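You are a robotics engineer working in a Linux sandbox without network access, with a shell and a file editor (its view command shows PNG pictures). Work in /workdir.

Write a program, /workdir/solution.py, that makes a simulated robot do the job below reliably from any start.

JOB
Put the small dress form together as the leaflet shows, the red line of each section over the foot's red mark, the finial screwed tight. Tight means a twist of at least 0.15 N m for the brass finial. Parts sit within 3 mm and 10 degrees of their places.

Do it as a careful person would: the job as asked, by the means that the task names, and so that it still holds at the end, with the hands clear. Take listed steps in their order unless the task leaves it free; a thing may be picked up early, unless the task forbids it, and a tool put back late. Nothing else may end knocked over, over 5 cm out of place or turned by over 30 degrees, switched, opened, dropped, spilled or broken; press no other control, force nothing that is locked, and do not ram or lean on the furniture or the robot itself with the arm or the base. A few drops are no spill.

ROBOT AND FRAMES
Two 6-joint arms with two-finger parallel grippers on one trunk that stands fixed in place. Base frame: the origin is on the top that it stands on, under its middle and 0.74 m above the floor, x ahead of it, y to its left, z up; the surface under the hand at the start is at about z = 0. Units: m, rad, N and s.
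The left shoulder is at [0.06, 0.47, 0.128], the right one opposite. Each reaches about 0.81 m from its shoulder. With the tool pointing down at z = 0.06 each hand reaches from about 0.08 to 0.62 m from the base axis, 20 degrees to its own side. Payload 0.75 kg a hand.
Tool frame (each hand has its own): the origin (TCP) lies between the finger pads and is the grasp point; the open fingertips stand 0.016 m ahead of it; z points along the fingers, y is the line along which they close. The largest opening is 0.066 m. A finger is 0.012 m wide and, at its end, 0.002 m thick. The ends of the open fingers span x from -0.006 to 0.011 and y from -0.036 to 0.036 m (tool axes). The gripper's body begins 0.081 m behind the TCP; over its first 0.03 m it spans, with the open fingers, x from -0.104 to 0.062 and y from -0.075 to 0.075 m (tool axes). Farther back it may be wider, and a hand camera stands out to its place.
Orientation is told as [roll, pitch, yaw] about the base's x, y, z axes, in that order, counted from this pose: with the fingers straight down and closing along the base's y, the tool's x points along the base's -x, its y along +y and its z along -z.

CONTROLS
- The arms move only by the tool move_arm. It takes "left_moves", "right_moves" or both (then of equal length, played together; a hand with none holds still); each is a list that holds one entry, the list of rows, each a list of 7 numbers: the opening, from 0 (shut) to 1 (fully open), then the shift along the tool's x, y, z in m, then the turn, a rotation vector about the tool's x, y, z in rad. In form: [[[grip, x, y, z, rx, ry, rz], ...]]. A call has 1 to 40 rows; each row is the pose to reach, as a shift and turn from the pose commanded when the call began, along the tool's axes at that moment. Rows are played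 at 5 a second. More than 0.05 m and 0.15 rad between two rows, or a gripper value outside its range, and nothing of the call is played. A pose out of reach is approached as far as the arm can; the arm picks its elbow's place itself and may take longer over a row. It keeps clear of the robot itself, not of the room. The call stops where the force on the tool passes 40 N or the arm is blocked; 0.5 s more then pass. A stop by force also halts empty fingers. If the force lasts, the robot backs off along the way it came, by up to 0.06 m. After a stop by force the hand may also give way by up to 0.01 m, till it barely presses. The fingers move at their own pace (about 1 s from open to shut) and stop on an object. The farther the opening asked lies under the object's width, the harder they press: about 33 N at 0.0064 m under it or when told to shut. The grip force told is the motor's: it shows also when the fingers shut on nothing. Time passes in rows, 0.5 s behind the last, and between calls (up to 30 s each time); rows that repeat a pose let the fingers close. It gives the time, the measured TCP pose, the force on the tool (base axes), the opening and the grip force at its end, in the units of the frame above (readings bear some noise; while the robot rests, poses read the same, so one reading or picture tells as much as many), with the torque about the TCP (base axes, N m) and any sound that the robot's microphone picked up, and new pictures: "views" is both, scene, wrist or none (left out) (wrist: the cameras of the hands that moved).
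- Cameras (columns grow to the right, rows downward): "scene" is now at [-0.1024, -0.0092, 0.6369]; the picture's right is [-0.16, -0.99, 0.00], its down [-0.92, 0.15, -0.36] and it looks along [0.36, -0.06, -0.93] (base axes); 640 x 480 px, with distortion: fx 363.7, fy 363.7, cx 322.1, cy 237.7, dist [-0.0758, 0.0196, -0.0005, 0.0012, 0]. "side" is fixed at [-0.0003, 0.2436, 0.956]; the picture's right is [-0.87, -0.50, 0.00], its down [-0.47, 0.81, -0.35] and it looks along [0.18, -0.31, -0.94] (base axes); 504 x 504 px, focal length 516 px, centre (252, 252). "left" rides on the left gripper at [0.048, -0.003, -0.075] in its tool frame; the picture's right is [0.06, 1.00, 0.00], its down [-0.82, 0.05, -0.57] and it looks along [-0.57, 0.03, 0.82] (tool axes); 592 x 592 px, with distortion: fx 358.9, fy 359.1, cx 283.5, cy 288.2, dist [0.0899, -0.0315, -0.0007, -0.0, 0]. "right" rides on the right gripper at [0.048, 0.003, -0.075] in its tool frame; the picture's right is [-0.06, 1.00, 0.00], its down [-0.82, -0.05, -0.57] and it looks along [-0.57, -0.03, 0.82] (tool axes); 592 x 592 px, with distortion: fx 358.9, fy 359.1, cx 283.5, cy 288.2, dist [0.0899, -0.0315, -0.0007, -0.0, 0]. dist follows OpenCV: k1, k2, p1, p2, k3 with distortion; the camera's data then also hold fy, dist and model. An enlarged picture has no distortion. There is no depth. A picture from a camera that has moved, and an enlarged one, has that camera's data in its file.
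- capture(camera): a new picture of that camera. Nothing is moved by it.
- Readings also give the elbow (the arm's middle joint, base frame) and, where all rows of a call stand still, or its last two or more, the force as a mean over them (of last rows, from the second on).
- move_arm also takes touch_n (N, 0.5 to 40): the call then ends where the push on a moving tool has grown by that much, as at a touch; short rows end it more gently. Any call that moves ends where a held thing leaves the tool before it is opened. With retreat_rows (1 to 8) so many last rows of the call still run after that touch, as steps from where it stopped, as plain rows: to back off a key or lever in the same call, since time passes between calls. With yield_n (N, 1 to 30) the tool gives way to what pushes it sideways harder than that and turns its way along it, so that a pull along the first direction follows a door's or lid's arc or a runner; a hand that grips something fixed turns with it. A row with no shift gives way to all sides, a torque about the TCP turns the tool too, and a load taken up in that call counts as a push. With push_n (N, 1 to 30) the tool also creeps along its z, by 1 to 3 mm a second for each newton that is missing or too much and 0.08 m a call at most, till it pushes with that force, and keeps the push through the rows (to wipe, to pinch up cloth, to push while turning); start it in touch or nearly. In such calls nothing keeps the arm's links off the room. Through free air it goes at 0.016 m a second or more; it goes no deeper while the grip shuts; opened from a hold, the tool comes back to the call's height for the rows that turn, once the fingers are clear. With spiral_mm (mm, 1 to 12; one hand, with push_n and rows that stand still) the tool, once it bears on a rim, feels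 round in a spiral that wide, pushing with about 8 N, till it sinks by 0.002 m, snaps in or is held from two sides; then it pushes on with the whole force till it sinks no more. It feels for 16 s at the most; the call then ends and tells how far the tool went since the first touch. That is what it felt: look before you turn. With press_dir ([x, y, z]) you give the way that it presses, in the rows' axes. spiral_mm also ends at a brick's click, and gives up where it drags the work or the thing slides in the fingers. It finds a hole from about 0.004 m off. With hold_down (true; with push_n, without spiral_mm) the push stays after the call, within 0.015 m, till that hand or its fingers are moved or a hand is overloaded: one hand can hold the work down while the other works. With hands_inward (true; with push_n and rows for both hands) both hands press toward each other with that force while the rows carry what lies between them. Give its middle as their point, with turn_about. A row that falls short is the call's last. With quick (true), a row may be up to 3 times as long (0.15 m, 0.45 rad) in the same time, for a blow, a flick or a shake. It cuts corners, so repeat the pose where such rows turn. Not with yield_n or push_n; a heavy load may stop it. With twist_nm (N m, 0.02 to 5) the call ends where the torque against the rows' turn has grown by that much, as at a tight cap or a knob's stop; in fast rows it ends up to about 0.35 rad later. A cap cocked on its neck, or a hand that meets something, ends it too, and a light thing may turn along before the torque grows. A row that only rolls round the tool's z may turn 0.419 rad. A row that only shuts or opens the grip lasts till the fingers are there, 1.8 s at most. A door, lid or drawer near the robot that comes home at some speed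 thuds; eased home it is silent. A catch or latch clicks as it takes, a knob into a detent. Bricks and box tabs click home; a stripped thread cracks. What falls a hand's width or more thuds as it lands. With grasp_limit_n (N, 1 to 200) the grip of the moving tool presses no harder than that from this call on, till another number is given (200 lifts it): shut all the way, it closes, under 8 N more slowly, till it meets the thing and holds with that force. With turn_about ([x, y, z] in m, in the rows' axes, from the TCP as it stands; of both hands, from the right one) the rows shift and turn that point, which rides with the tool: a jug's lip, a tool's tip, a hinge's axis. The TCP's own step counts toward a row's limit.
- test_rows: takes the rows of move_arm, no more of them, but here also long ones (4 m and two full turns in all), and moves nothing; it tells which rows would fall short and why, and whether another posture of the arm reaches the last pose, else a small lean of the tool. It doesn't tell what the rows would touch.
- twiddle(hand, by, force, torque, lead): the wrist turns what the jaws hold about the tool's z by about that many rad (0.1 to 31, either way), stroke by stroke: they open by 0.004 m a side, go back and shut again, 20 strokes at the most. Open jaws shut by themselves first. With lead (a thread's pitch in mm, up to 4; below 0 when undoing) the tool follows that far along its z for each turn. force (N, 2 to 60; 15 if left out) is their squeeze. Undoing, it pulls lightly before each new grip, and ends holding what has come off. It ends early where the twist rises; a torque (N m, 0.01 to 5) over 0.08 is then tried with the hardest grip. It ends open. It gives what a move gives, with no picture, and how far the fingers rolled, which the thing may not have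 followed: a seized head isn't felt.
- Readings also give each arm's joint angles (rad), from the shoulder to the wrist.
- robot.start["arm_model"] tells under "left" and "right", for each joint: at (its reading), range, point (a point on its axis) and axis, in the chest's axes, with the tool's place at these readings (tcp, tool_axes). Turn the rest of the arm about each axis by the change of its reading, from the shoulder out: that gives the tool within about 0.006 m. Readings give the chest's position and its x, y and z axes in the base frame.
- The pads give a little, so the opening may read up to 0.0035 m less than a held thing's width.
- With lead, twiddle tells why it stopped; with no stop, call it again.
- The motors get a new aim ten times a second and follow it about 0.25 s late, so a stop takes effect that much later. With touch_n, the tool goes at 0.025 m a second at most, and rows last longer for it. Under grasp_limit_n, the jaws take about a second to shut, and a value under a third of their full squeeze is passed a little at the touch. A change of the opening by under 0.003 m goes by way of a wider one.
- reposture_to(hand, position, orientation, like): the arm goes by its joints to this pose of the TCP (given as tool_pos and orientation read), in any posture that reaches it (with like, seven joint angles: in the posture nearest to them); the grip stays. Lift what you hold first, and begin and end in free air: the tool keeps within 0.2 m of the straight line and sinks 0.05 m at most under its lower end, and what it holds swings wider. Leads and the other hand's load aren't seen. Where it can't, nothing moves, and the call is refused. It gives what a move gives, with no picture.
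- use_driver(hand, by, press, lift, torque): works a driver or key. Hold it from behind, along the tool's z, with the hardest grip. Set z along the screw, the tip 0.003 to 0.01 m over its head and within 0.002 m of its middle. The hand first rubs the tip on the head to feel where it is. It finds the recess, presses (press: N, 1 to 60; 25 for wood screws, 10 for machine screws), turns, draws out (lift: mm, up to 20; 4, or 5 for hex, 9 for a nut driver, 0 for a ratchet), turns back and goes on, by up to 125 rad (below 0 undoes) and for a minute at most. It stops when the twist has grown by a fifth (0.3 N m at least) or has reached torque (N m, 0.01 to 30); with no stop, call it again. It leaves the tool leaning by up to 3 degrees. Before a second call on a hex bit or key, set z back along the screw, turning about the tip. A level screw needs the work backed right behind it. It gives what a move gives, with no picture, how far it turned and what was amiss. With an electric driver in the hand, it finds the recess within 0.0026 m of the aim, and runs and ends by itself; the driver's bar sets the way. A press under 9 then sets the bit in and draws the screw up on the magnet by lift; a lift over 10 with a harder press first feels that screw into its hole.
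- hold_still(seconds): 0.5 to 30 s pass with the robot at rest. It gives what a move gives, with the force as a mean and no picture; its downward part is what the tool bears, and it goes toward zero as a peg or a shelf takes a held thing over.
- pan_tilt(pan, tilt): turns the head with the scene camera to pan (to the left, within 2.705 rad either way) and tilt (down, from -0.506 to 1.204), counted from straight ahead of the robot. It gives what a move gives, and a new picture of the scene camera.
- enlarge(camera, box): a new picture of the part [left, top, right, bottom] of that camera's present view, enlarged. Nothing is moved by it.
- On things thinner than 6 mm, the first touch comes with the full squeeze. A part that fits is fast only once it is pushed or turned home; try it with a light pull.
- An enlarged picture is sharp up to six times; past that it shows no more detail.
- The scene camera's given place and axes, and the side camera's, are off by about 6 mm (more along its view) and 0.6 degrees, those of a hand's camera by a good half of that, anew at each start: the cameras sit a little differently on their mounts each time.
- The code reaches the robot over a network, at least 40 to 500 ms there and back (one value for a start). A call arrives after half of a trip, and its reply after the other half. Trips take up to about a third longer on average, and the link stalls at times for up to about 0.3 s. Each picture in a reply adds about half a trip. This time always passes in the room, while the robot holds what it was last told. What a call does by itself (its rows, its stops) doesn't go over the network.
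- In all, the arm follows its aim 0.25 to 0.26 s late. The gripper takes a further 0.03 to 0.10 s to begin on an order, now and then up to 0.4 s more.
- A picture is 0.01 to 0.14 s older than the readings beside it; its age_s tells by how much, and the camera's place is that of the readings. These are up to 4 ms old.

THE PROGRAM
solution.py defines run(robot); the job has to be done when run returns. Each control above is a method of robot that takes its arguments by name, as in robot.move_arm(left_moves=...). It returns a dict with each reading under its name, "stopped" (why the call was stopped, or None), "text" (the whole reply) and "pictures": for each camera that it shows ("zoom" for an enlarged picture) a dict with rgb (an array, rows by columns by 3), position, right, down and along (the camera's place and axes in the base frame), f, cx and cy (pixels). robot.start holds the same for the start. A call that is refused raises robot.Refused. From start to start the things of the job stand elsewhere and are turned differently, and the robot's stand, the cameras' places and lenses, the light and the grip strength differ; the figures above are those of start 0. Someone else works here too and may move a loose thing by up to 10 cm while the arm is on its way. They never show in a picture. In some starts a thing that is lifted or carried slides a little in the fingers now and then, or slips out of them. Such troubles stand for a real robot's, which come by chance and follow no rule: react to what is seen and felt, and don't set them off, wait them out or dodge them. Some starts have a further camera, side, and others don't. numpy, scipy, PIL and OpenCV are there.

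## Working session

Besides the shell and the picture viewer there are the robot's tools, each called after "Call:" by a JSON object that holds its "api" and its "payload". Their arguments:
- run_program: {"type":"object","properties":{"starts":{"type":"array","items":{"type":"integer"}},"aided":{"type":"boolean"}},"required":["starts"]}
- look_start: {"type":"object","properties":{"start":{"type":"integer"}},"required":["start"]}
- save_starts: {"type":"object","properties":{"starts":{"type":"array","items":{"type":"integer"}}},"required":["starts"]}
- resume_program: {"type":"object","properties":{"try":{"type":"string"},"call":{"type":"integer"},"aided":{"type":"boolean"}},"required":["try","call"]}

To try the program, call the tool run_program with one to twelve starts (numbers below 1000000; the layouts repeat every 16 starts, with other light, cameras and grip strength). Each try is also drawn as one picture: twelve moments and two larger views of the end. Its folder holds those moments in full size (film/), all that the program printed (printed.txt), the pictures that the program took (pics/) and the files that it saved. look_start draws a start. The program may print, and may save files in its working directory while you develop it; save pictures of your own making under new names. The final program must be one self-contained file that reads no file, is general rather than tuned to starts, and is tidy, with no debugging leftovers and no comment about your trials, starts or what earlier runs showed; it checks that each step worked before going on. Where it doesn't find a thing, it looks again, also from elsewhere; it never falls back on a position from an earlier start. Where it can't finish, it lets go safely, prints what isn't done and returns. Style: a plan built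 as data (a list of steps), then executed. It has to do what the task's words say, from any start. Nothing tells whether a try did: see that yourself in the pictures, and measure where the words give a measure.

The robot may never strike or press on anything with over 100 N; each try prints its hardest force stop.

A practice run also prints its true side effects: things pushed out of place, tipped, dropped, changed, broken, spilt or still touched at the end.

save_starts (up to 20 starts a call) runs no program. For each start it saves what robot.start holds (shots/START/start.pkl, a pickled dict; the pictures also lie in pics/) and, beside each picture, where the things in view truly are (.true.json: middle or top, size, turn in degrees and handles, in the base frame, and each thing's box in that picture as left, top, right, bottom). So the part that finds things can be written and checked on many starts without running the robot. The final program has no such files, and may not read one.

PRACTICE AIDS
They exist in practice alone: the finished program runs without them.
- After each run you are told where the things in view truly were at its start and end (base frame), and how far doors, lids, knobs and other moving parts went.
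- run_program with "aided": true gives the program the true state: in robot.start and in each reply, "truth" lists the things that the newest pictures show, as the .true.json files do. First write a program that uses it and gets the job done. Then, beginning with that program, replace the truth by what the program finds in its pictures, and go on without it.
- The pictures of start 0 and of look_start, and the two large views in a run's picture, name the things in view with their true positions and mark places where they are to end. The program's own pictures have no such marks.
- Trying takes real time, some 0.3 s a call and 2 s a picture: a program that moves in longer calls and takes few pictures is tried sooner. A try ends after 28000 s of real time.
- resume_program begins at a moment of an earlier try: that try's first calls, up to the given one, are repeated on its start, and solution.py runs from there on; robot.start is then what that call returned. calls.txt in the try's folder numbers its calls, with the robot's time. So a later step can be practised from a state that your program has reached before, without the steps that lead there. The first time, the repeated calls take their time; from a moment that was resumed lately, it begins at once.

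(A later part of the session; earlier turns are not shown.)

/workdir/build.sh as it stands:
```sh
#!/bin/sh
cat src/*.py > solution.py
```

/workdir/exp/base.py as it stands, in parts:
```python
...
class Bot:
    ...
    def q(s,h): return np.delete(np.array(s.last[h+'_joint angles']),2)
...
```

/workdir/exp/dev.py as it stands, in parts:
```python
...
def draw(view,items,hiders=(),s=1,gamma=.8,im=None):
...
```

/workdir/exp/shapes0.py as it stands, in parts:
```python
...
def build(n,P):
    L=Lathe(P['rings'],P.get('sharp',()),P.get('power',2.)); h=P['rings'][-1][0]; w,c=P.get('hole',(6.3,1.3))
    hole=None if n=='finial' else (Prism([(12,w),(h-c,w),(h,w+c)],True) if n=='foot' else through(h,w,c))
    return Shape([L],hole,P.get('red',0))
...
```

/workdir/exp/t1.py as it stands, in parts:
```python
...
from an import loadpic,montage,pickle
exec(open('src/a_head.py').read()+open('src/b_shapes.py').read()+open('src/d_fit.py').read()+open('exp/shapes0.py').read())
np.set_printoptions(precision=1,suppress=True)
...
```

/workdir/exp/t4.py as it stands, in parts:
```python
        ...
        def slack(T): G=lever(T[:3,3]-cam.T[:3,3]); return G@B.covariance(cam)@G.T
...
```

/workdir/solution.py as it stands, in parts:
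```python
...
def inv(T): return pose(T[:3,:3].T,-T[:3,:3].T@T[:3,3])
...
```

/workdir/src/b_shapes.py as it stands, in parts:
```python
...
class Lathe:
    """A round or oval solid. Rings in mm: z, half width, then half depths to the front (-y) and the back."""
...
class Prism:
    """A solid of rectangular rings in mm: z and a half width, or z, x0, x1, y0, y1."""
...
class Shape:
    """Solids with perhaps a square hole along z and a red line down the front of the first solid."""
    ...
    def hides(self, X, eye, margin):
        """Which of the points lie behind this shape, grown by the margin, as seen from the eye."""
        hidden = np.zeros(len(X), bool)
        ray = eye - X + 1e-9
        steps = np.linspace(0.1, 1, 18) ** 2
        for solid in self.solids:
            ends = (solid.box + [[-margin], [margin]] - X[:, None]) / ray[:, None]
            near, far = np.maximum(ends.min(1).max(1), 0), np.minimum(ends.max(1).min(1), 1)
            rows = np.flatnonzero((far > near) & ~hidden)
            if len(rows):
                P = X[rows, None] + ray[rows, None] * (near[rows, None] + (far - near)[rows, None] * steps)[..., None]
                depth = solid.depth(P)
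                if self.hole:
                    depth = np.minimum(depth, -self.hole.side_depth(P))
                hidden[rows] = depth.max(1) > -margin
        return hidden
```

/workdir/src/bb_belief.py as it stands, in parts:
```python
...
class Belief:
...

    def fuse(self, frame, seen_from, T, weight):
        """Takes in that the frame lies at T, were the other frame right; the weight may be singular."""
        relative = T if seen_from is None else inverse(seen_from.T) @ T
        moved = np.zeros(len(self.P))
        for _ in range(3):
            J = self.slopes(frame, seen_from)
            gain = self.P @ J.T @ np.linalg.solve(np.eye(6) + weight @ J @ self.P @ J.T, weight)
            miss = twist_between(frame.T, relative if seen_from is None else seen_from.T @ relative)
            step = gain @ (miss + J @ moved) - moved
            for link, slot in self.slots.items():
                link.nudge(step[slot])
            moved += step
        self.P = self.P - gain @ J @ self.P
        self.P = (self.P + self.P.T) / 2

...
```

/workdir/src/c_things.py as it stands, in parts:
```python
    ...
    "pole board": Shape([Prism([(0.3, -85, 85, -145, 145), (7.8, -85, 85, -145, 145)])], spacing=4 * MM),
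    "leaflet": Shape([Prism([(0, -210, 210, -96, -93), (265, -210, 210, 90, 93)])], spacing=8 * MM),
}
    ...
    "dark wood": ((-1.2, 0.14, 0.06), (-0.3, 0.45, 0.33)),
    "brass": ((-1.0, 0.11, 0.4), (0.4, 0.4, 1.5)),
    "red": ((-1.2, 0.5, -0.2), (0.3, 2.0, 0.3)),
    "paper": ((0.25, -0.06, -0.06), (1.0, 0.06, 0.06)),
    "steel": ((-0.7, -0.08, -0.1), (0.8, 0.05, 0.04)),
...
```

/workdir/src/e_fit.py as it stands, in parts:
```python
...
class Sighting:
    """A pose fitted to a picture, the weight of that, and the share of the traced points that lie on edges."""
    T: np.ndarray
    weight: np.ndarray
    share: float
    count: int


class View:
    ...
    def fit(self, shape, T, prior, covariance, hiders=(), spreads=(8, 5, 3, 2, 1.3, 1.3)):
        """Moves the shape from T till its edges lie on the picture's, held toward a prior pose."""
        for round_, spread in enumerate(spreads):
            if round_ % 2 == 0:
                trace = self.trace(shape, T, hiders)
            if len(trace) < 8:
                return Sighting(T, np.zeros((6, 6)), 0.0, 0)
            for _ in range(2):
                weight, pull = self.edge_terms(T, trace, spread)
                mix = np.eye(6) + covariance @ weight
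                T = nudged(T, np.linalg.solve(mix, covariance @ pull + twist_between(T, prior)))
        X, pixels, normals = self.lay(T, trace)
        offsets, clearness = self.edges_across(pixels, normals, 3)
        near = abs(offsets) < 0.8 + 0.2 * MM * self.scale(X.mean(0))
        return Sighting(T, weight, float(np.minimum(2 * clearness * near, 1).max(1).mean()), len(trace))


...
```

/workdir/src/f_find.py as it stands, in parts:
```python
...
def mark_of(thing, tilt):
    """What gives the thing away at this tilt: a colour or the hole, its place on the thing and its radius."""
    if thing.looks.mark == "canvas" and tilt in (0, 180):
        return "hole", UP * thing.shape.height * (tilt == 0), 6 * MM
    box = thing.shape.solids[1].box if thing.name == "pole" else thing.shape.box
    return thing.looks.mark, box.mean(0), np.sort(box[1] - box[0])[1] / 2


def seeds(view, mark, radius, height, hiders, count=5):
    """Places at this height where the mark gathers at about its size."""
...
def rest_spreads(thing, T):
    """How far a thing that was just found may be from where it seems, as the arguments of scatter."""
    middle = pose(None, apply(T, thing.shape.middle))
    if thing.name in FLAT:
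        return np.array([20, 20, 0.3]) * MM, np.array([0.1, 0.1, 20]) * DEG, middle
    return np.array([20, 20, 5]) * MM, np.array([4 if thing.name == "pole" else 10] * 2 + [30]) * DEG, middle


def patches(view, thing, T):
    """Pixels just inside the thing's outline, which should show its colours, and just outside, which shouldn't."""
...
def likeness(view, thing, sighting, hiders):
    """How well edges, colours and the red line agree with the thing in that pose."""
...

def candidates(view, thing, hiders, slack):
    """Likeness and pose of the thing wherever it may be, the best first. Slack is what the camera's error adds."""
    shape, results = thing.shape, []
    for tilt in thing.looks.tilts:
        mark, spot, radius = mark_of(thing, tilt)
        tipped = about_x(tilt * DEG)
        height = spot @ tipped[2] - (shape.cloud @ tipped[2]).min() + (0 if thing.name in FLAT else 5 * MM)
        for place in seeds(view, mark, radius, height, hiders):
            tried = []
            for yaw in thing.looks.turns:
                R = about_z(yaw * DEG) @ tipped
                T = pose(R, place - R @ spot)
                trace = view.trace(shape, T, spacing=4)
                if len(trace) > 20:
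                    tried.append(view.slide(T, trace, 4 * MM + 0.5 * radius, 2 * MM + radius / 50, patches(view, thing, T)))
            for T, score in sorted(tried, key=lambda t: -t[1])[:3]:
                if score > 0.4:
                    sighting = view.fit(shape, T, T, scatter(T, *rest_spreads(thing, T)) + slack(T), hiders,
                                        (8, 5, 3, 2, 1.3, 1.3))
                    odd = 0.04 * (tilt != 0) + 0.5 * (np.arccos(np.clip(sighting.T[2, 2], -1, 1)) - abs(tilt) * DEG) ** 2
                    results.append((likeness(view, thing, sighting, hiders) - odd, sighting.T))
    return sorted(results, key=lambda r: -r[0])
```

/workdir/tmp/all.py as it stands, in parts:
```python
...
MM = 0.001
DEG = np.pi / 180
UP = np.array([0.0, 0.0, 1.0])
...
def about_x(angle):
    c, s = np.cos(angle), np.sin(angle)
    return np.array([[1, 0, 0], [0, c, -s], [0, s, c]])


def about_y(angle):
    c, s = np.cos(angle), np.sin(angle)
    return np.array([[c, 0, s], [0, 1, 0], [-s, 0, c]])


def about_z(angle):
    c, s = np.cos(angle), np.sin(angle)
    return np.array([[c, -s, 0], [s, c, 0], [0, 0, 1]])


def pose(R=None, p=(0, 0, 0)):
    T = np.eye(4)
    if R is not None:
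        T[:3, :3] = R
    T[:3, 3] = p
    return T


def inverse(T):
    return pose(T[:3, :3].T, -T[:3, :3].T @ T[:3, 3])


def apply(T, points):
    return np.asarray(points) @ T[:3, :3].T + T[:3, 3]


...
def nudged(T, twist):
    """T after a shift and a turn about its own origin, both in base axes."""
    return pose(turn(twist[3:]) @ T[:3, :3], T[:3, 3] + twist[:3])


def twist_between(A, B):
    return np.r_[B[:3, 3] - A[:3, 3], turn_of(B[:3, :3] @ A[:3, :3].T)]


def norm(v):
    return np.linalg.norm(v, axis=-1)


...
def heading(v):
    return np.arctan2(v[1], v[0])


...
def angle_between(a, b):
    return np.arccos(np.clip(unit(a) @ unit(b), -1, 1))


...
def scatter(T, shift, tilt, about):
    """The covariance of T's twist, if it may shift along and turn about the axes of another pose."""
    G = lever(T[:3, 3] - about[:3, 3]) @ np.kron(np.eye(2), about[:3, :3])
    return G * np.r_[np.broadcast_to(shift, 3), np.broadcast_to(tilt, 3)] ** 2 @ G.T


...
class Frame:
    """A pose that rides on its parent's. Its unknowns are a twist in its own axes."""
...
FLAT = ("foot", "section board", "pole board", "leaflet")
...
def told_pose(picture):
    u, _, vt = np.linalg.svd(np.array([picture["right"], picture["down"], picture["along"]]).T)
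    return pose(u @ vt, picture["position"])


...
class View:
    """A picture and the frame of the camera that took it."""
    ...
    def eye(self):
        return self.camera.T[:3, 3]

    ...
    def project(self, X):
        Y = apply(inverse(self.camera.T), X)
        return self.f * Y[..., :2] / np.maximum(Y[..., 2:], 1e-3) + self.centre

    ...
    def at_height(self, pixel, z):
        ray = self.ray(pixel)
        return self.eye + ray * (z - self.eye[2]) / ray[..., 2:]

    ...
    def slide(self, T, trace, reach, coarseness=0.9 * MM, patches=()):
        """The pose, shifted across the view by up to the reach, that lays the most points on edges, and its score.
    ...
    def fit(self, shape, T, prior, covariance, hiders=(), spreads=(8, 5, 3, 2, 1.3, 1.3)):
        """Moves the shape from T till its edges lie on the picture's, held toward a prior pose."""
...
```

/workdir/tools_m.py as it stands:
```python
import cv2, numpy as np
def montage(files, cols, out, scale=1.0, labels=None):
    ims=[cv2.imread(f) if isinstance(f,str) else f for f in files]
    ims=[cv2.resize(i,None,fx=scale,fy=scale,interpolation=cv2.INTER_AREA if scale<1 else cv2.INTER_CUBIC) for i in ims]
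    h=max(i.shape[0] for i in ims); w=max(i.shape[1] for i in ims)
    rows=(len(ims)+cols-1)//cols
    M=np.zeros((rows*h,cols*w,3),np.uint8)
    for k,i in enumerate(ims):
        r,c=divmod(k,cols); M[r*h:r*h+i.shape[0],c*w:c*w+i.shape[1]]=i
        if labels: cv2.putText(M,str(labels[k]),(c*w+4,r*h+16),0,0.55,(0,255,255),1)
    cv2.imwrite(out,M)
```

```bash
cd /workdir && export LC_ALL=C OMP_NUM_THREADS=1 && python - <<'E'
s=open('src/c_things.py').read()
s=s.replace("(0, -210, 210, -96, -93), (265, -210, 210, 90, 93)","(0, -210, 210, -95, -94), (265, -210, 210, 52, 53)")
s=s.replace('"brass": ((-1.0, 0.11, 0.4)','"brass": ((-1.0, 0.13, 0.38)').replace('"paper": ((0.25, -0.06, -0.06), (1.0, 0.06, 0.06))','"paper": ((0.25, -0.06, -0.14), (1.2, 0.06, 0.06))')
open('src/c_things.py','w').write(s)
E
python exp/t4.py 0 3 > tmp/o1.txt & python exp/t4.py 3 6 > tmp/o2.txt; wait; cat tmp/o1.txt tmp/o2.txt | cut -c1-80 | grep -E 'pole|leaf|board|fini|colu'; python -c "
import pickle
s=pickle.load(open('shots/3/start.pkl','rb')); print([k for k in s]); a=s['arm_model']; print(a.keys(), a['left'].keys() if hasattr(a['left'],'keys') else ''); print(str(a['right'])[:1100])"
```

```text
  pole          5.2s 0.76 e12 t89 y0 | 0.33 e376 t90 y-101 | 0.13 e441 t93 y-1 |
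  column        1.0s 0.86 e12 t0 y-1 | 0.31 e525 t11 y66 | 0.29 e13 t99 y31 | 0.
  finial        1.0s 0.52 e15 t15 y174 | 0.51 e8 t55 y95 | 0.50 e8 t160 y-21 | 0
  section board 0.9s 0.79 e13 t0 y179 | 0.36 e497 t0 y-170 
  pole board    0.9s 0.72 e18 t0 y179 | 0.72 e17 t0 y179 | 0.44 e461 t0 y169 
  leaflet       0.5s 0.44 e52 t0 y0 
  pole          2.4s 0.63 e5 t90 y0 | 0.05 e458 t90 y-166 | 0.04 e343 t87 y-96 |
  column        0.9s 0.80 e4 t0 y90 | 0.45 e587 t10 y162 | 0.38 e579 t2 y72 | 0.
  finial        0.7s 0.80 e5 t0 y-154 | 0.66 e7 t138 y25 | 0.51 e5 t58 y-95 | 0.
  section board 0.6s 0.76 e5 t0 y-179 | 0.24 e473 t0 y178 | 0.23 e474 t0 y178 
  pole board    0.7s 0.47 e471 t0 y-177 | 0.37 e55 t0 y-179 | 0.21 e488 t0 y-177
  leaflet       0.5s 0.39 e33 t0 y4 
  pole          3.0s 0.78 e14 t89 y0 | 0.10 e443 t94 y1 | 0.09 e218 t90 y173 | 0
  column        1.3s 0.77 e13 t1 y1 | 0.31 e179 t1 y83 | 0.17 e14 t81 y122 | 0.1
  finial        0.9s 0.75 e15 t139 y84 | 0.63 e12 t73 y107 | 0.51 e12 t14 y-127 
  section board 0.9s 0.67 e14 t0 y-179 | 0.31 e474 t0 y-178 
  pole board    0.9s 0.86 e16 t0 y179 | 0.36 e463 t0 y178 | 0.27 e458 t0 y178 
  leaflet       0.3s 0.18 e40 t0 y7 | 0.14 e43 t0 y8 
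  pole          4.6s 0.72 e4 t90 y0 | 0.19 e361 t90 y-23 | 0.13 e301 t90 y98 | 0
  column        1.1s 0.67 e7 t10 y-88 | 0.41 e488 t1 y-53 | 0.21 e9 t85 y-131 | 
  finial        1.5s 0.81 e4 t1 y-59 | 0.65 e4 t136 y60 | 0.61 e4 t46 y-118 | 0.
  section board 0.9s 0.75 e6 t1 y-179 | 0.23 e470 t0 y-177 
  pole board    0.9s 0.79 e3 t0 y-179 | 0.25 e463 t0 y178 | 0.18 e520 t0 y-91 
  leaflet       0.5s 0.37 e86 t0 y0 
  pole          4.2s 0.75 e12 t89 y0 | 0.51 e892 t88 y21 | 0.11 e948 t93 y96 | 0
  column        1.2s 0.85 e14 t0 y179 | 0.55 e518 t12 y-141 | 0.40 e524 t28 y137
  finial        1.5s 0.91 e13 t3 y-170 | 0.63 e13 t129 y-133 | 0.49 e14 t52 y32 
  section board 1.0s 0.67 e17 t1 y179 | 0.20 e461 t0 y178 
  pole board    1.2s 0.36 e20 t0 y179 | 0.30 e427 t0 y89 | 0.27 e427 t0 y-90 | 0
  leaflet       0.3s 0.43 e57 t0 y0 | 0.23 e25 t0 y0 | 0.21 e46 t0 y3 
  pole          3.9s 0.67 e10 t90 y0 | 0.13 e355 t87 y-71 | 0.08 e224 t90 y-22 |
  column        0.9s 0.75 e8 t1 y1 | 0.68 e467 t11 y116 | 0.17 e8 t86 y27 | 0.16
  finial        1.2s 0.76 e10 t0 y81 | 0.66 e10 t155 y-34 | 0.63 e10 t136 y-85 |
  section board 0.8s 0.64 e9 t0 y-179 | 0.28 e508 t0 y169 
  pole board    1.0s 0.97 e10 t0 y-179 | 0.25 e475 t0 y100 | 0.10 e510 t0 y-169 
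  leaflet       0.9s 0.23 e47 t0 y6 
['stopped', 'text', 'clock', 'left_tool_pos', 'left_orientation', 'left_ft_force', 'left_torque', 'left_grip_width', 'left_finger_force', 'left_joint angles', 'left_elbow', 'right_tool_pos', 'right_orientation', 'right_ft_force', 'right_torque', 'right_grip_width', 'right_finger_force', 'right_joint angles', 'right_elbow', 'chest position', 'chest axes', 'head pan, tilt', 'pictures', 'arm_model']
dict_keys(['left', 'right']) dict_keys(['at', 'range', 'point', 'axis', 'slides', 'tcp', 'tool_axes'])
{'at': [0.19932, -0.06423, 0.0, 1.48196, -0.00175, 1.73364, 0.19722], 'range': [[-3.05433, 3.05433], [-1.81514, 1.22173], [0.0, 0.0], [0.03491, 3.10669], [-3.05433, 3.05433], [-1.8326, 2.19911], [-3.05433, 3.05433]], 'point': [[0.06, -0.47, -0.048], [0.06, -0.47, 0.0], [0.06, -0.47, 0.0], [0.0994, -0.462, 0.3032], [0.2931, -0.4229, 0.3337], [0.39, -0.4033, 0.349], [0.389, -0.4037, 0.2442]], 'axis': [[0.0, 0.0, 1.0], [-0.198, 0.9802, 0.0], [0.0, 0.0, 0.0], [-0.198, 0.9802, 0.0], [0.9687, 0.1957, 0.1524], [-0.1977, 0.9803, -0.0018], [-0.0093, -0.0037, -1.0]], 'slides': [False, False, False, False, False, False, False], 'tcp': [0.3882, -0.4041, 0.1492], 'tool_axes': [[-1.0, -0.0011, 0.0085], [-0.0011, 1.0, -0.0037], [-0.0085, -0.0037, -1.0]]}
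```

```bash
cd /workdir && python -c "
from tools_m import *
import glob
s=sorted(glob.glob('runs/007_start13/film/*')); print(s[:14])
a=cv2.imread('shots/7/pics/000_side.png'); b=cv2.imread('shots/3/pics/000_side.png')
print(glob.glob('shots/*/pics/000_side.png'))
im=cv2.imread('runs/007_start13/film.png'); print(im.shape)
"
```

```text
['runs/007_start13/film/00_0s.png', 'runs/007_start13/film/01_6s.png', 'runs/007_start13/film/02_11s.png', 'runs/007_start13/film/03_11s.png', 'runs/007_start13/film/04_19s.png', 'runs/007_start13/film/05_23s.png', 'runs/007_start13/film/06_27s.png', 'runs/007_start13/film/07_32s.png', 'runs/007_start13/film/08_37s.png', 'runs/007_start13/film/09_37s.png', 'runs/007_start13/film/10_38s.png', 'runs/007_start13/film/11_38s.png']
['shots/3/pics/000_side.png', 'shots/8/pics/000_side.png', 'shots/5/pics/000_side.png', 'shots/9/pics/000_side.png', 'shots/2/pics/000_side.png', 'shots/11/pics/000_side.png', 'shots/13/pics/000_side.png', 'shots/6/pics/000_side.png', 'shots/14/pics/000_side.png', 'shots/7/pics/000_side.png', 'shots/0/pics/000_side.png', 'shots/10/pics/000_side.png', 'shots/15/pics/000_side.png', 'shots/12/pics/000_side.png', 'shots/4/pics/000_side.png', 'shots/1/pics/000_side.png']
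(1000, 1280, 3)
```

```bash
cd /workdir && export LC_ALL=C OMP_NUM_THREADS=1 && python - <<'E'
s=open('src/b_shapes.py').read()
s=s.replace("                if self.hole:\n","                if self.hole and margin < 0:\n")
open('src/b_shapes.py','w').write(s)
s=open('src/f_find.py').read()
a=s.index('def candidates')
s=s[:a]+'''def laid_out(view, thing, R, spot, place, reach):
    """The score and the pose of the thing, turned so, where it fits best with its spot about at the place."""
    T, score = pose(R, place - R @ spot), 0.0
    for _ in range(1 + (reach > 40 * MM)):
        trace = view.trace(thing.shape, T, spacing=4)
        if len(trace) > 20:
            T, score = view.slide(T, trace, reach, 2 * MM + reach / 25, patches(view, thing, T))
            T = pose(R, view.at_height(view.project(apply(T, spot)), place[2]) - R @ spot)
    return score, T


def candidates(view, thing, hiders, slack):
    """Likeness and pose of the thing wherever it may be, the best first. Slack is what the camera's error adds."""
    shape, results = thing.shape, []
    for tilt in thing.looks.tilts:
        mark, spot, radius = mark_of(thing, tilt)
        tipped = about_x(tilt * DEG)
        height = spot @ tipped[2] - (shape.cloud @ tipped[2]).min() + (0 if thing.name in FLAT else 5 * MM)
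        for place in seeds(view, mark, radius, height, hiders):
            tried = [laid_out(view, thing, about_z(yaw * DEG) @ tipped, spot, place, 4 * MM + 0.5 * radius)
                     for yaw in thing.looks.turns]
            for score, T in sorted(tried, key=lambda t: -t[0])[:3]:
                if score > 0.4:
                    sighting = view.fit(shape, T, T, scatter(T, *rest_spreads(thing, T)) + slack(T), hiders)
                    odd = 0.04 * (tilt != 0) + 0.5 * (angle_between(sighting.T[:3, 2], UP) - abs(tilt) * DEG) ** 2
                    results.append((likeness(view, thing, sighting, hiders) - odd, sighting.T))
    return sorted(results, key=lambda r: -r[0])
'''
open('src/f_find.py','w').write(s)
E
cat > src/g_arm.py <<'E'


# ---------------------------------------------------------------- the arm's joints and body
# Joint angles are the same for both arms here, and poses count from the shoulder.

UPPER_ARM, ELBOW_BEND, FOREARM, WRIST_TO_TCP = np.hypot(0.3, 0.06), np.arctan2(0.06, 0.3), 0.3, 0.1998
LOWEST = np.array([-2.6, -1.7, 0.45, -2.9, 0.2, -2.9])
HIGHEST = np.array([2.6, 1.15, 3.0, 2.9, 2.05, 2.9])
OPENING = 0.066
DOWN = np.diag([-1.0, 1.0, -1.0])


def link_poses(q):
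    """The poses of the upper arm, the forearm, the wrist and the tool."""
    upper = about_z(q[0]) @ about_y(q[1])
    fore = upper @ about_y(q[2])
    wrist = fore @ about_z(q[3]) @ about_y(q[4])
    elbow = upper @ [0.06, 0, 0.3]
    centre = elbow + fore[:, 2] * FOREARM
    return (pose(upper), pose(fore, elbow), pose(wrist, centre),
            pose(wrist @ about_z(q[5]), centre + wrist[:, 2] * WRIST_TO_TCP))


def tool_pose(q):
    return link_poses(q)[3]


def joints_for(T):
    """The joint angles that reach the pose, or come nearest, with the elbow up and the wrist bent forward."""
    centre = T[:3, 3] - T[:3, 2] * WRIST_TO_TCP
    span = np.clip(norm(centre), 0.05, UPPER_ARM + FOREARM - 1e-9)
    raised = np.arccos((UPPER_ARM ** 2 + span ** 2 - FOREARM ** 2) / (2 * UPPER_ARM * span))
    bent = np.arccos((span ** 2 - UPPER_ARM ** 2 - FOREARM ** 2) / (2 * UPPER_ARM * FOREARM))
    q0, q1, q2 = heading(centre), angle_between(centre, UP) - raised - ELBOW_BEND, bent + ELBOW_BEND
    M = (about_z(q0) @ about_y(q1 + q2)).T @ T[:3, :3]
    return np.array([q0, q1, q2, heading(M[:, 2]), np.arccos(np.clip(M[2, 2], -1, 1)), np.arctan2(M[2, 1], -M[2, 0])])


def within_range(q):
    return bool(np.all(q > LOWEST) and np.all(q < HIGHEST))


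def joint_axes(q):
    """Each joint's axis and a point on it."""
    upper, fore, wrist, _ = link_poses(q)
    return (np.array([UP, upper[:3, 1], upper[:3, 1], fore[:3, 2], wrist[:3, 1], wrist[:3, 2]]),
            np.array([upper[:3, 3]] * 2 + [fore[:3, 3]] + [wrist[:3, 3]] * 3))


def gravity_torques(q, load):
    upper, fore, wrist, tool = link_poses(q)
    masses = [(0.8, 1, apply(upper, [0.04, 0, 0.195])), (0.32, 2, apply(fore, [0, 0, 0.105])),
              (0.41, 3, apply(fore, [0, 0, 0.24])), (0.12, 4, apply(wrist, [0, 0, 0.045])),
              (0.65, 5, apply(tool, [-0.018, 0, -0.095])), (load, 5, tool[:3, 3])]
    axes, points = joint_axes(q)
    return sum(-9.81 * kg * np.sum(np.cross(UP, axes) * (at - points), 1) * (np.arange(6) <= last)
               for kg, last, at in masses)


class Linkage(Frame):
    """The tool as seen from the shoulder. Its unknowns are each joint's zero error and its give under load."""
    size = 12

    def __init__(self, shoulder):
        super().__init__(np.eye(4), shoulder)
        self.errors, self.load, self.read = np.zeros(12), 0.0, np.zeros(6)

    def error(self, q):
        return self.errors[:6] + self.errors[6:] * gravity_torques(q, self.load)

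    def nudge(self, step):
        self.errors = self.errors + step
        self.q = self.read + self.error(self.read)
        self.local = tool_pose(self.q)

    def slopes(self):
        axes, points = joint_axes(self.q)
        J = np.kron(np.eye(2), self.parent.T[:3, :3]) @ np.c_[np.cross(axes, self.local[:3, 3] - points), axes].T
        return np.c_[J, J * gravity_torques(self.read, self.load)]


def block(x, y, z):
    return Prism([(end, *x, *y) for end in z])


def pointing(azimuth, tilt):
    """The tool's axes when it leans from straight down toward the azimuth, its camera underneath."""
    return about_z(azimuth) @ about_y(-tilt) @ DOWN


# The link that each piece rides on, its shape, and how far it keeps off things when it has to come close.
BODY = [
    (0, Shape([block((-25, 25), (-50, 50), (-25, 300)), block((0, 85), (-50, 50), (275, 325))], spacing=30 * MM), 15 * MM),
    (1, Shape([block((-25, 25), (-30, 30), (-20, 320))], spacing=22 * MM), 14 * MM),
    (2, Shape([block((-45, 22), (-30, 30), (-15, 70))], spacing=18 * MM), 10 * MM),
    (3, Shape([block((-22, 22), (-75, 75), (-100, -81)), block((-45, 25), (-25, 25), (-135, -100)),
               block((-108, -45), (-25, 25), (-143, -103)), block((22, 62), (-18, 18), (-105, -78))],
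              spacing=8 * MM), 6 * MM),
]
FINGERS = {side: Shape([Prism([(z, x0, x1, *sorted((0, side * thick))) for z, x0, x1, thick in
                               [(-81, -28, 30, 30), (-50, -28, 30, 24), (16, -6, 9, 2.5)]])], spacing=5 * MM)
           for side in (-1, 1)}
PEDESTAL = Shape([Lathe([(-128, 104), (-108, 104), (-107, 75), (-50, 70), (-49, 62), (30, 62)], sharp=(1, 2, 3, 4))],
                 spacing=6 * MM)  # from the shoulder
MAST = Shape([Lathe([(0, 54), (12, 54)]), block((-35, 35), (-35, 35), (0, 50)),
              Prism([(40, -35, 15, -22, 22), (600, -175, -125, -22, 22)])], spacing=6 * MM)
E
cat > exp/t6.py <<'E'
exec(open('exp/dev.py').read())
def Tof(r,h): return pose(Rotation.from_euler('xyz',r[h+'_orientation']).as_matrix()@DOWN,r[h+'_tool_pos'])
ims=[]
def show(p,r,box,s,gam=.5):
    v=View(p,Frame(told_pose(p))); items=[(MAST,np.eye(4))]
    for h,y in (('left',.47),('right',-.47)):
        S=pose(None,[.06,y,.128]); q=joints_for(inverse(S)@Tof(r,h)); P=[S@l for l in link_poses(q)]; w=r[h+'_grip_width']
        items+=[(sh,P[k]) for k,sh,m in BODY]+[(FINGERS[sd],P[3]@pose(None,[0,sd*w/2,0])) for sd in(-1,1)]+[(PEDESTAL,S)]
    im=draw(v,items,s=s,gamma=gam); return im[box[1]*s:box[3]*s,box[0]*s:box[2]*s]
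r=pickle.load(open('shots/7/start.pkl','rb')); ims.append(show(r['pictures']['side'],r,(0,0,504,504),2))
r=pickle.load(open('shots/10/start.pkl','rb')); ims.append(show(r['pictures']['left'],r,(0,88,504,592),2))
montage(ims,2,'tmp/m0.png',.85)
E
python exp/t6.py; python exp/t4.py 0 3 > tmp/o1.txt & python exp/t4.py 3 6 > tmp/o2.txt; wait; cat tmp/o1.txt tmp/o2.txt | cut -c1-62 | grep -E 'leaf|board'
```

```text
  section board 1.0s 0.80 e12 t0 y179 | 0.34 e497 t0 y-170 
  pole board    1.0s 0.89 e11 t0 y179 | 0.44 e461 t0 y169 
  leaflet       0.5s 0.67 e11 t0 y0 
  section board 1.3s 0.75 e5 t0 y-179 | 0.31 e470 t0 y178 
  pole board    1.4s 0.78 e3 t0 y-179 | 0.47 e476 t0 y-177 | 0
  leaflet       0.7s 0.96 e22 t0 y0 
  section board 0.9s 0.76 e15 t0 y-179 | 0.29 e474 t0 y-178 | 
  pole board    1.0s 0.97 e14 t0 y179 | 0.39 e462 t0 y178 
  leaflet       0.3s 0.98 e8 t0 y0 
  section board 1.4s 0.80 e4 t0 y-179 | 0.22 e471 t0 y-178 
  pole board    1.4s 0.80 e3 t0 y-179 | 0.33 e460 t0 y178 
  leaflet       0.7s 0.96 e21 t0 y0 
  section board 1.5s 0.79 e16 t0 y179 | 0.19 e457 t0 y179 
  pole board    2.1s 0.73 e12 t0 y179 | 0.37 e461 t0 y179 | 0.
  leaflet       0.3s 0.39 e8 t0 y0 
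  section board 1.3s 0.80 e10 t0 y-179 | 0.31 e510 t0 y169 
  pole board    1.2s 0.97 e9 t0 y-179 | 0.43 e526 t0 y-169 | 0
  leaflet       0.5s 0.97 e16 t0 y0 
```

View /workdir/tmp/m0.png

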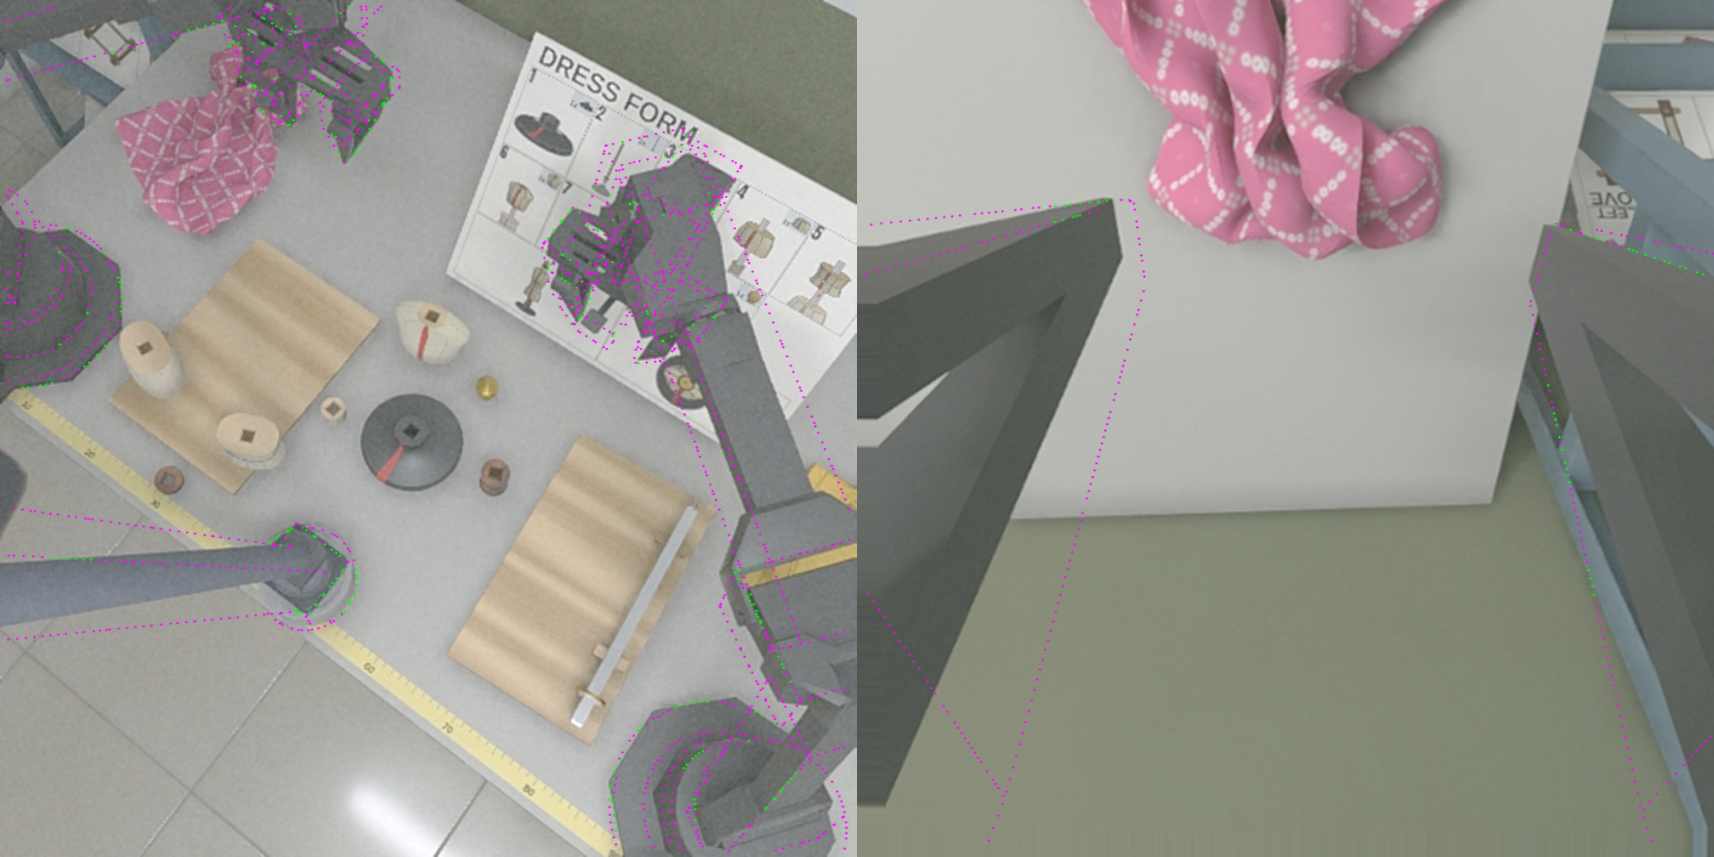

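```bash
cd /workdir && export LC_ALL=C OMP_NUM_THREADS=1 && python exp/cal4.py 2>&1 | grep -A5 -E "'flex', 'base'\]|servo 0" | grep -v -E "sin|scale|tool" | head -40; python - <<'E'
s=open('src/g_arm.py').read()
s=s.replace("(1, Shape([block((-25, 25), (-30, 30), (-20, 320))], spacing=22 * MM), 14 * MM),","(1, Shape([block((-25, 25), (-42, 42), (-20, 90)), block((-22, 22), (-28, 28), (90, 320))], spacing=22 * MM), 12 * MM),")
s=s.replace("[block((-25, 25), (-50, 50), (-25, 300)),","[block((-25, 25), (-50, 50), (90, 300)),")
open('src/g_arm.py','w').write(s)
s=open('src/bb_belief.py').read()
s=s.replace('''    def fuse(self, frame, seen_from, T, weight):
        """Takes in that the frame lies at T, were the other frame right; the weight may be singular."""''','''    def fuse(self, frame, seen_from, T, weight, pull=0.0):
        """Takes in that the frame lies at T, or a pull away, were the other frame right. The weight may be singular."""''')
s=s.replace('''            gain = self.P @ J.T @ np.linalg.solve(np.eye(6) + weight @ J @ self.P @ J.T, weight)
''','''            gain = self.P @ J.T @ np.linalg.inv(np.eye(6) + weight @ J @ self.P @ J.T)
''')
s=s.replace("step = gain @ (miss + J @ moved) - moved","step = gain @ (weight @ (miss + J @ moved) + pull) - moved")
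s=s.replace("self.P = self.P - gain @ J @ self.P","self.P = self.P - gain @ weight @ J @ self.P")
open('src/bb_belief.py','w').write(s)
s=open('src/e_fit.py').read()
s=s.replace('''    """A pose fitted to a picture, the weight of that, and the share of the traced points that lie on edges."""
    T: np.ndarray
    weight: np.ndarray
''','''    """A pose fitted to a picture, the edges' weight and pull on it, and the share of the points that lie on edges."""
    T: np.ndarray
    weight: np.ndarray
    pull: np.ndarray
''')
s=s.replace("Sighting(T, np.zeros((6, 6)), 0.0, 0)","Sighting(T, np.zeros((6, 6)), np.zeros(6), 0.0, 0)")
s=s.replace('''                mix = np.eye(6) + covariance @ weight
                T = nudged(T, np.linalg.solve(mix, covariance @ pull + twist_between(T, prior)))
''','''                step = np.linalg.solve(np.eye(6) + covariance @ weight, covariance @ pull + twist_between(T, prior))
                T, pull = nudged(T, step), pull - weight @ step
''')
s=s.replace("return Sighting(T, weight, float(","return Sighting(T, weight, pull, float(")
open('src/e_fit.py','w').write(s)
E
```

```text
left ['off', 'cam', 'flex', 'base'] rms [0.2  0.2  0.18 0.04 0.05 0.04]
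left ['off', 'cam', 'flex', 'back', 'dir'] rms [1.54 0.9  0.82 0.09 0.09 0.06]
     off [-0.23 -0.54  0.35  1.91 -1.14 -2.23]
--
  servo 0 [-0.09  0.   -0.24] 0.2
  servo 1 [ 0.1   0.14 -0.73] 0.22
  servo 2 [ 0.28  0.02 -0.42] 0.29
  servo 3 [ 0.05  0.62 -0.1 ] 0.18
  servo 4 [ 0.14  0.68 -0.17] 0.18
  servo 5 [-0.14 11.02 -0.29] 0.23
--
right ['off', 'cam', 'flex', 'base'] rms [0.38 0.29 0.23 0.03 0.05 0.03]
right ['off', 'cam', 'flex', 'back', 'dir'] rms [0.63 0.23 0.41 0.1  0.12 0.11]
     off [-0.03  0.12 -0.74 -0.68  1.01  0.95]
--
  servo 0 [ 0.21  0.   -0.28] 0.41
  servo 1 [ 0.3   0.1  -0.78] 0.15
  servo 2 [ 0.15  0.06 -0.39] 0.2
  servo 3 [-0.06  0.36 -0.19] 0.24
  servo 4 [-0.14  0.19 -0.18] 0.2
  servo 5 [   0.17 -106.84   -0.38] 0.48
```

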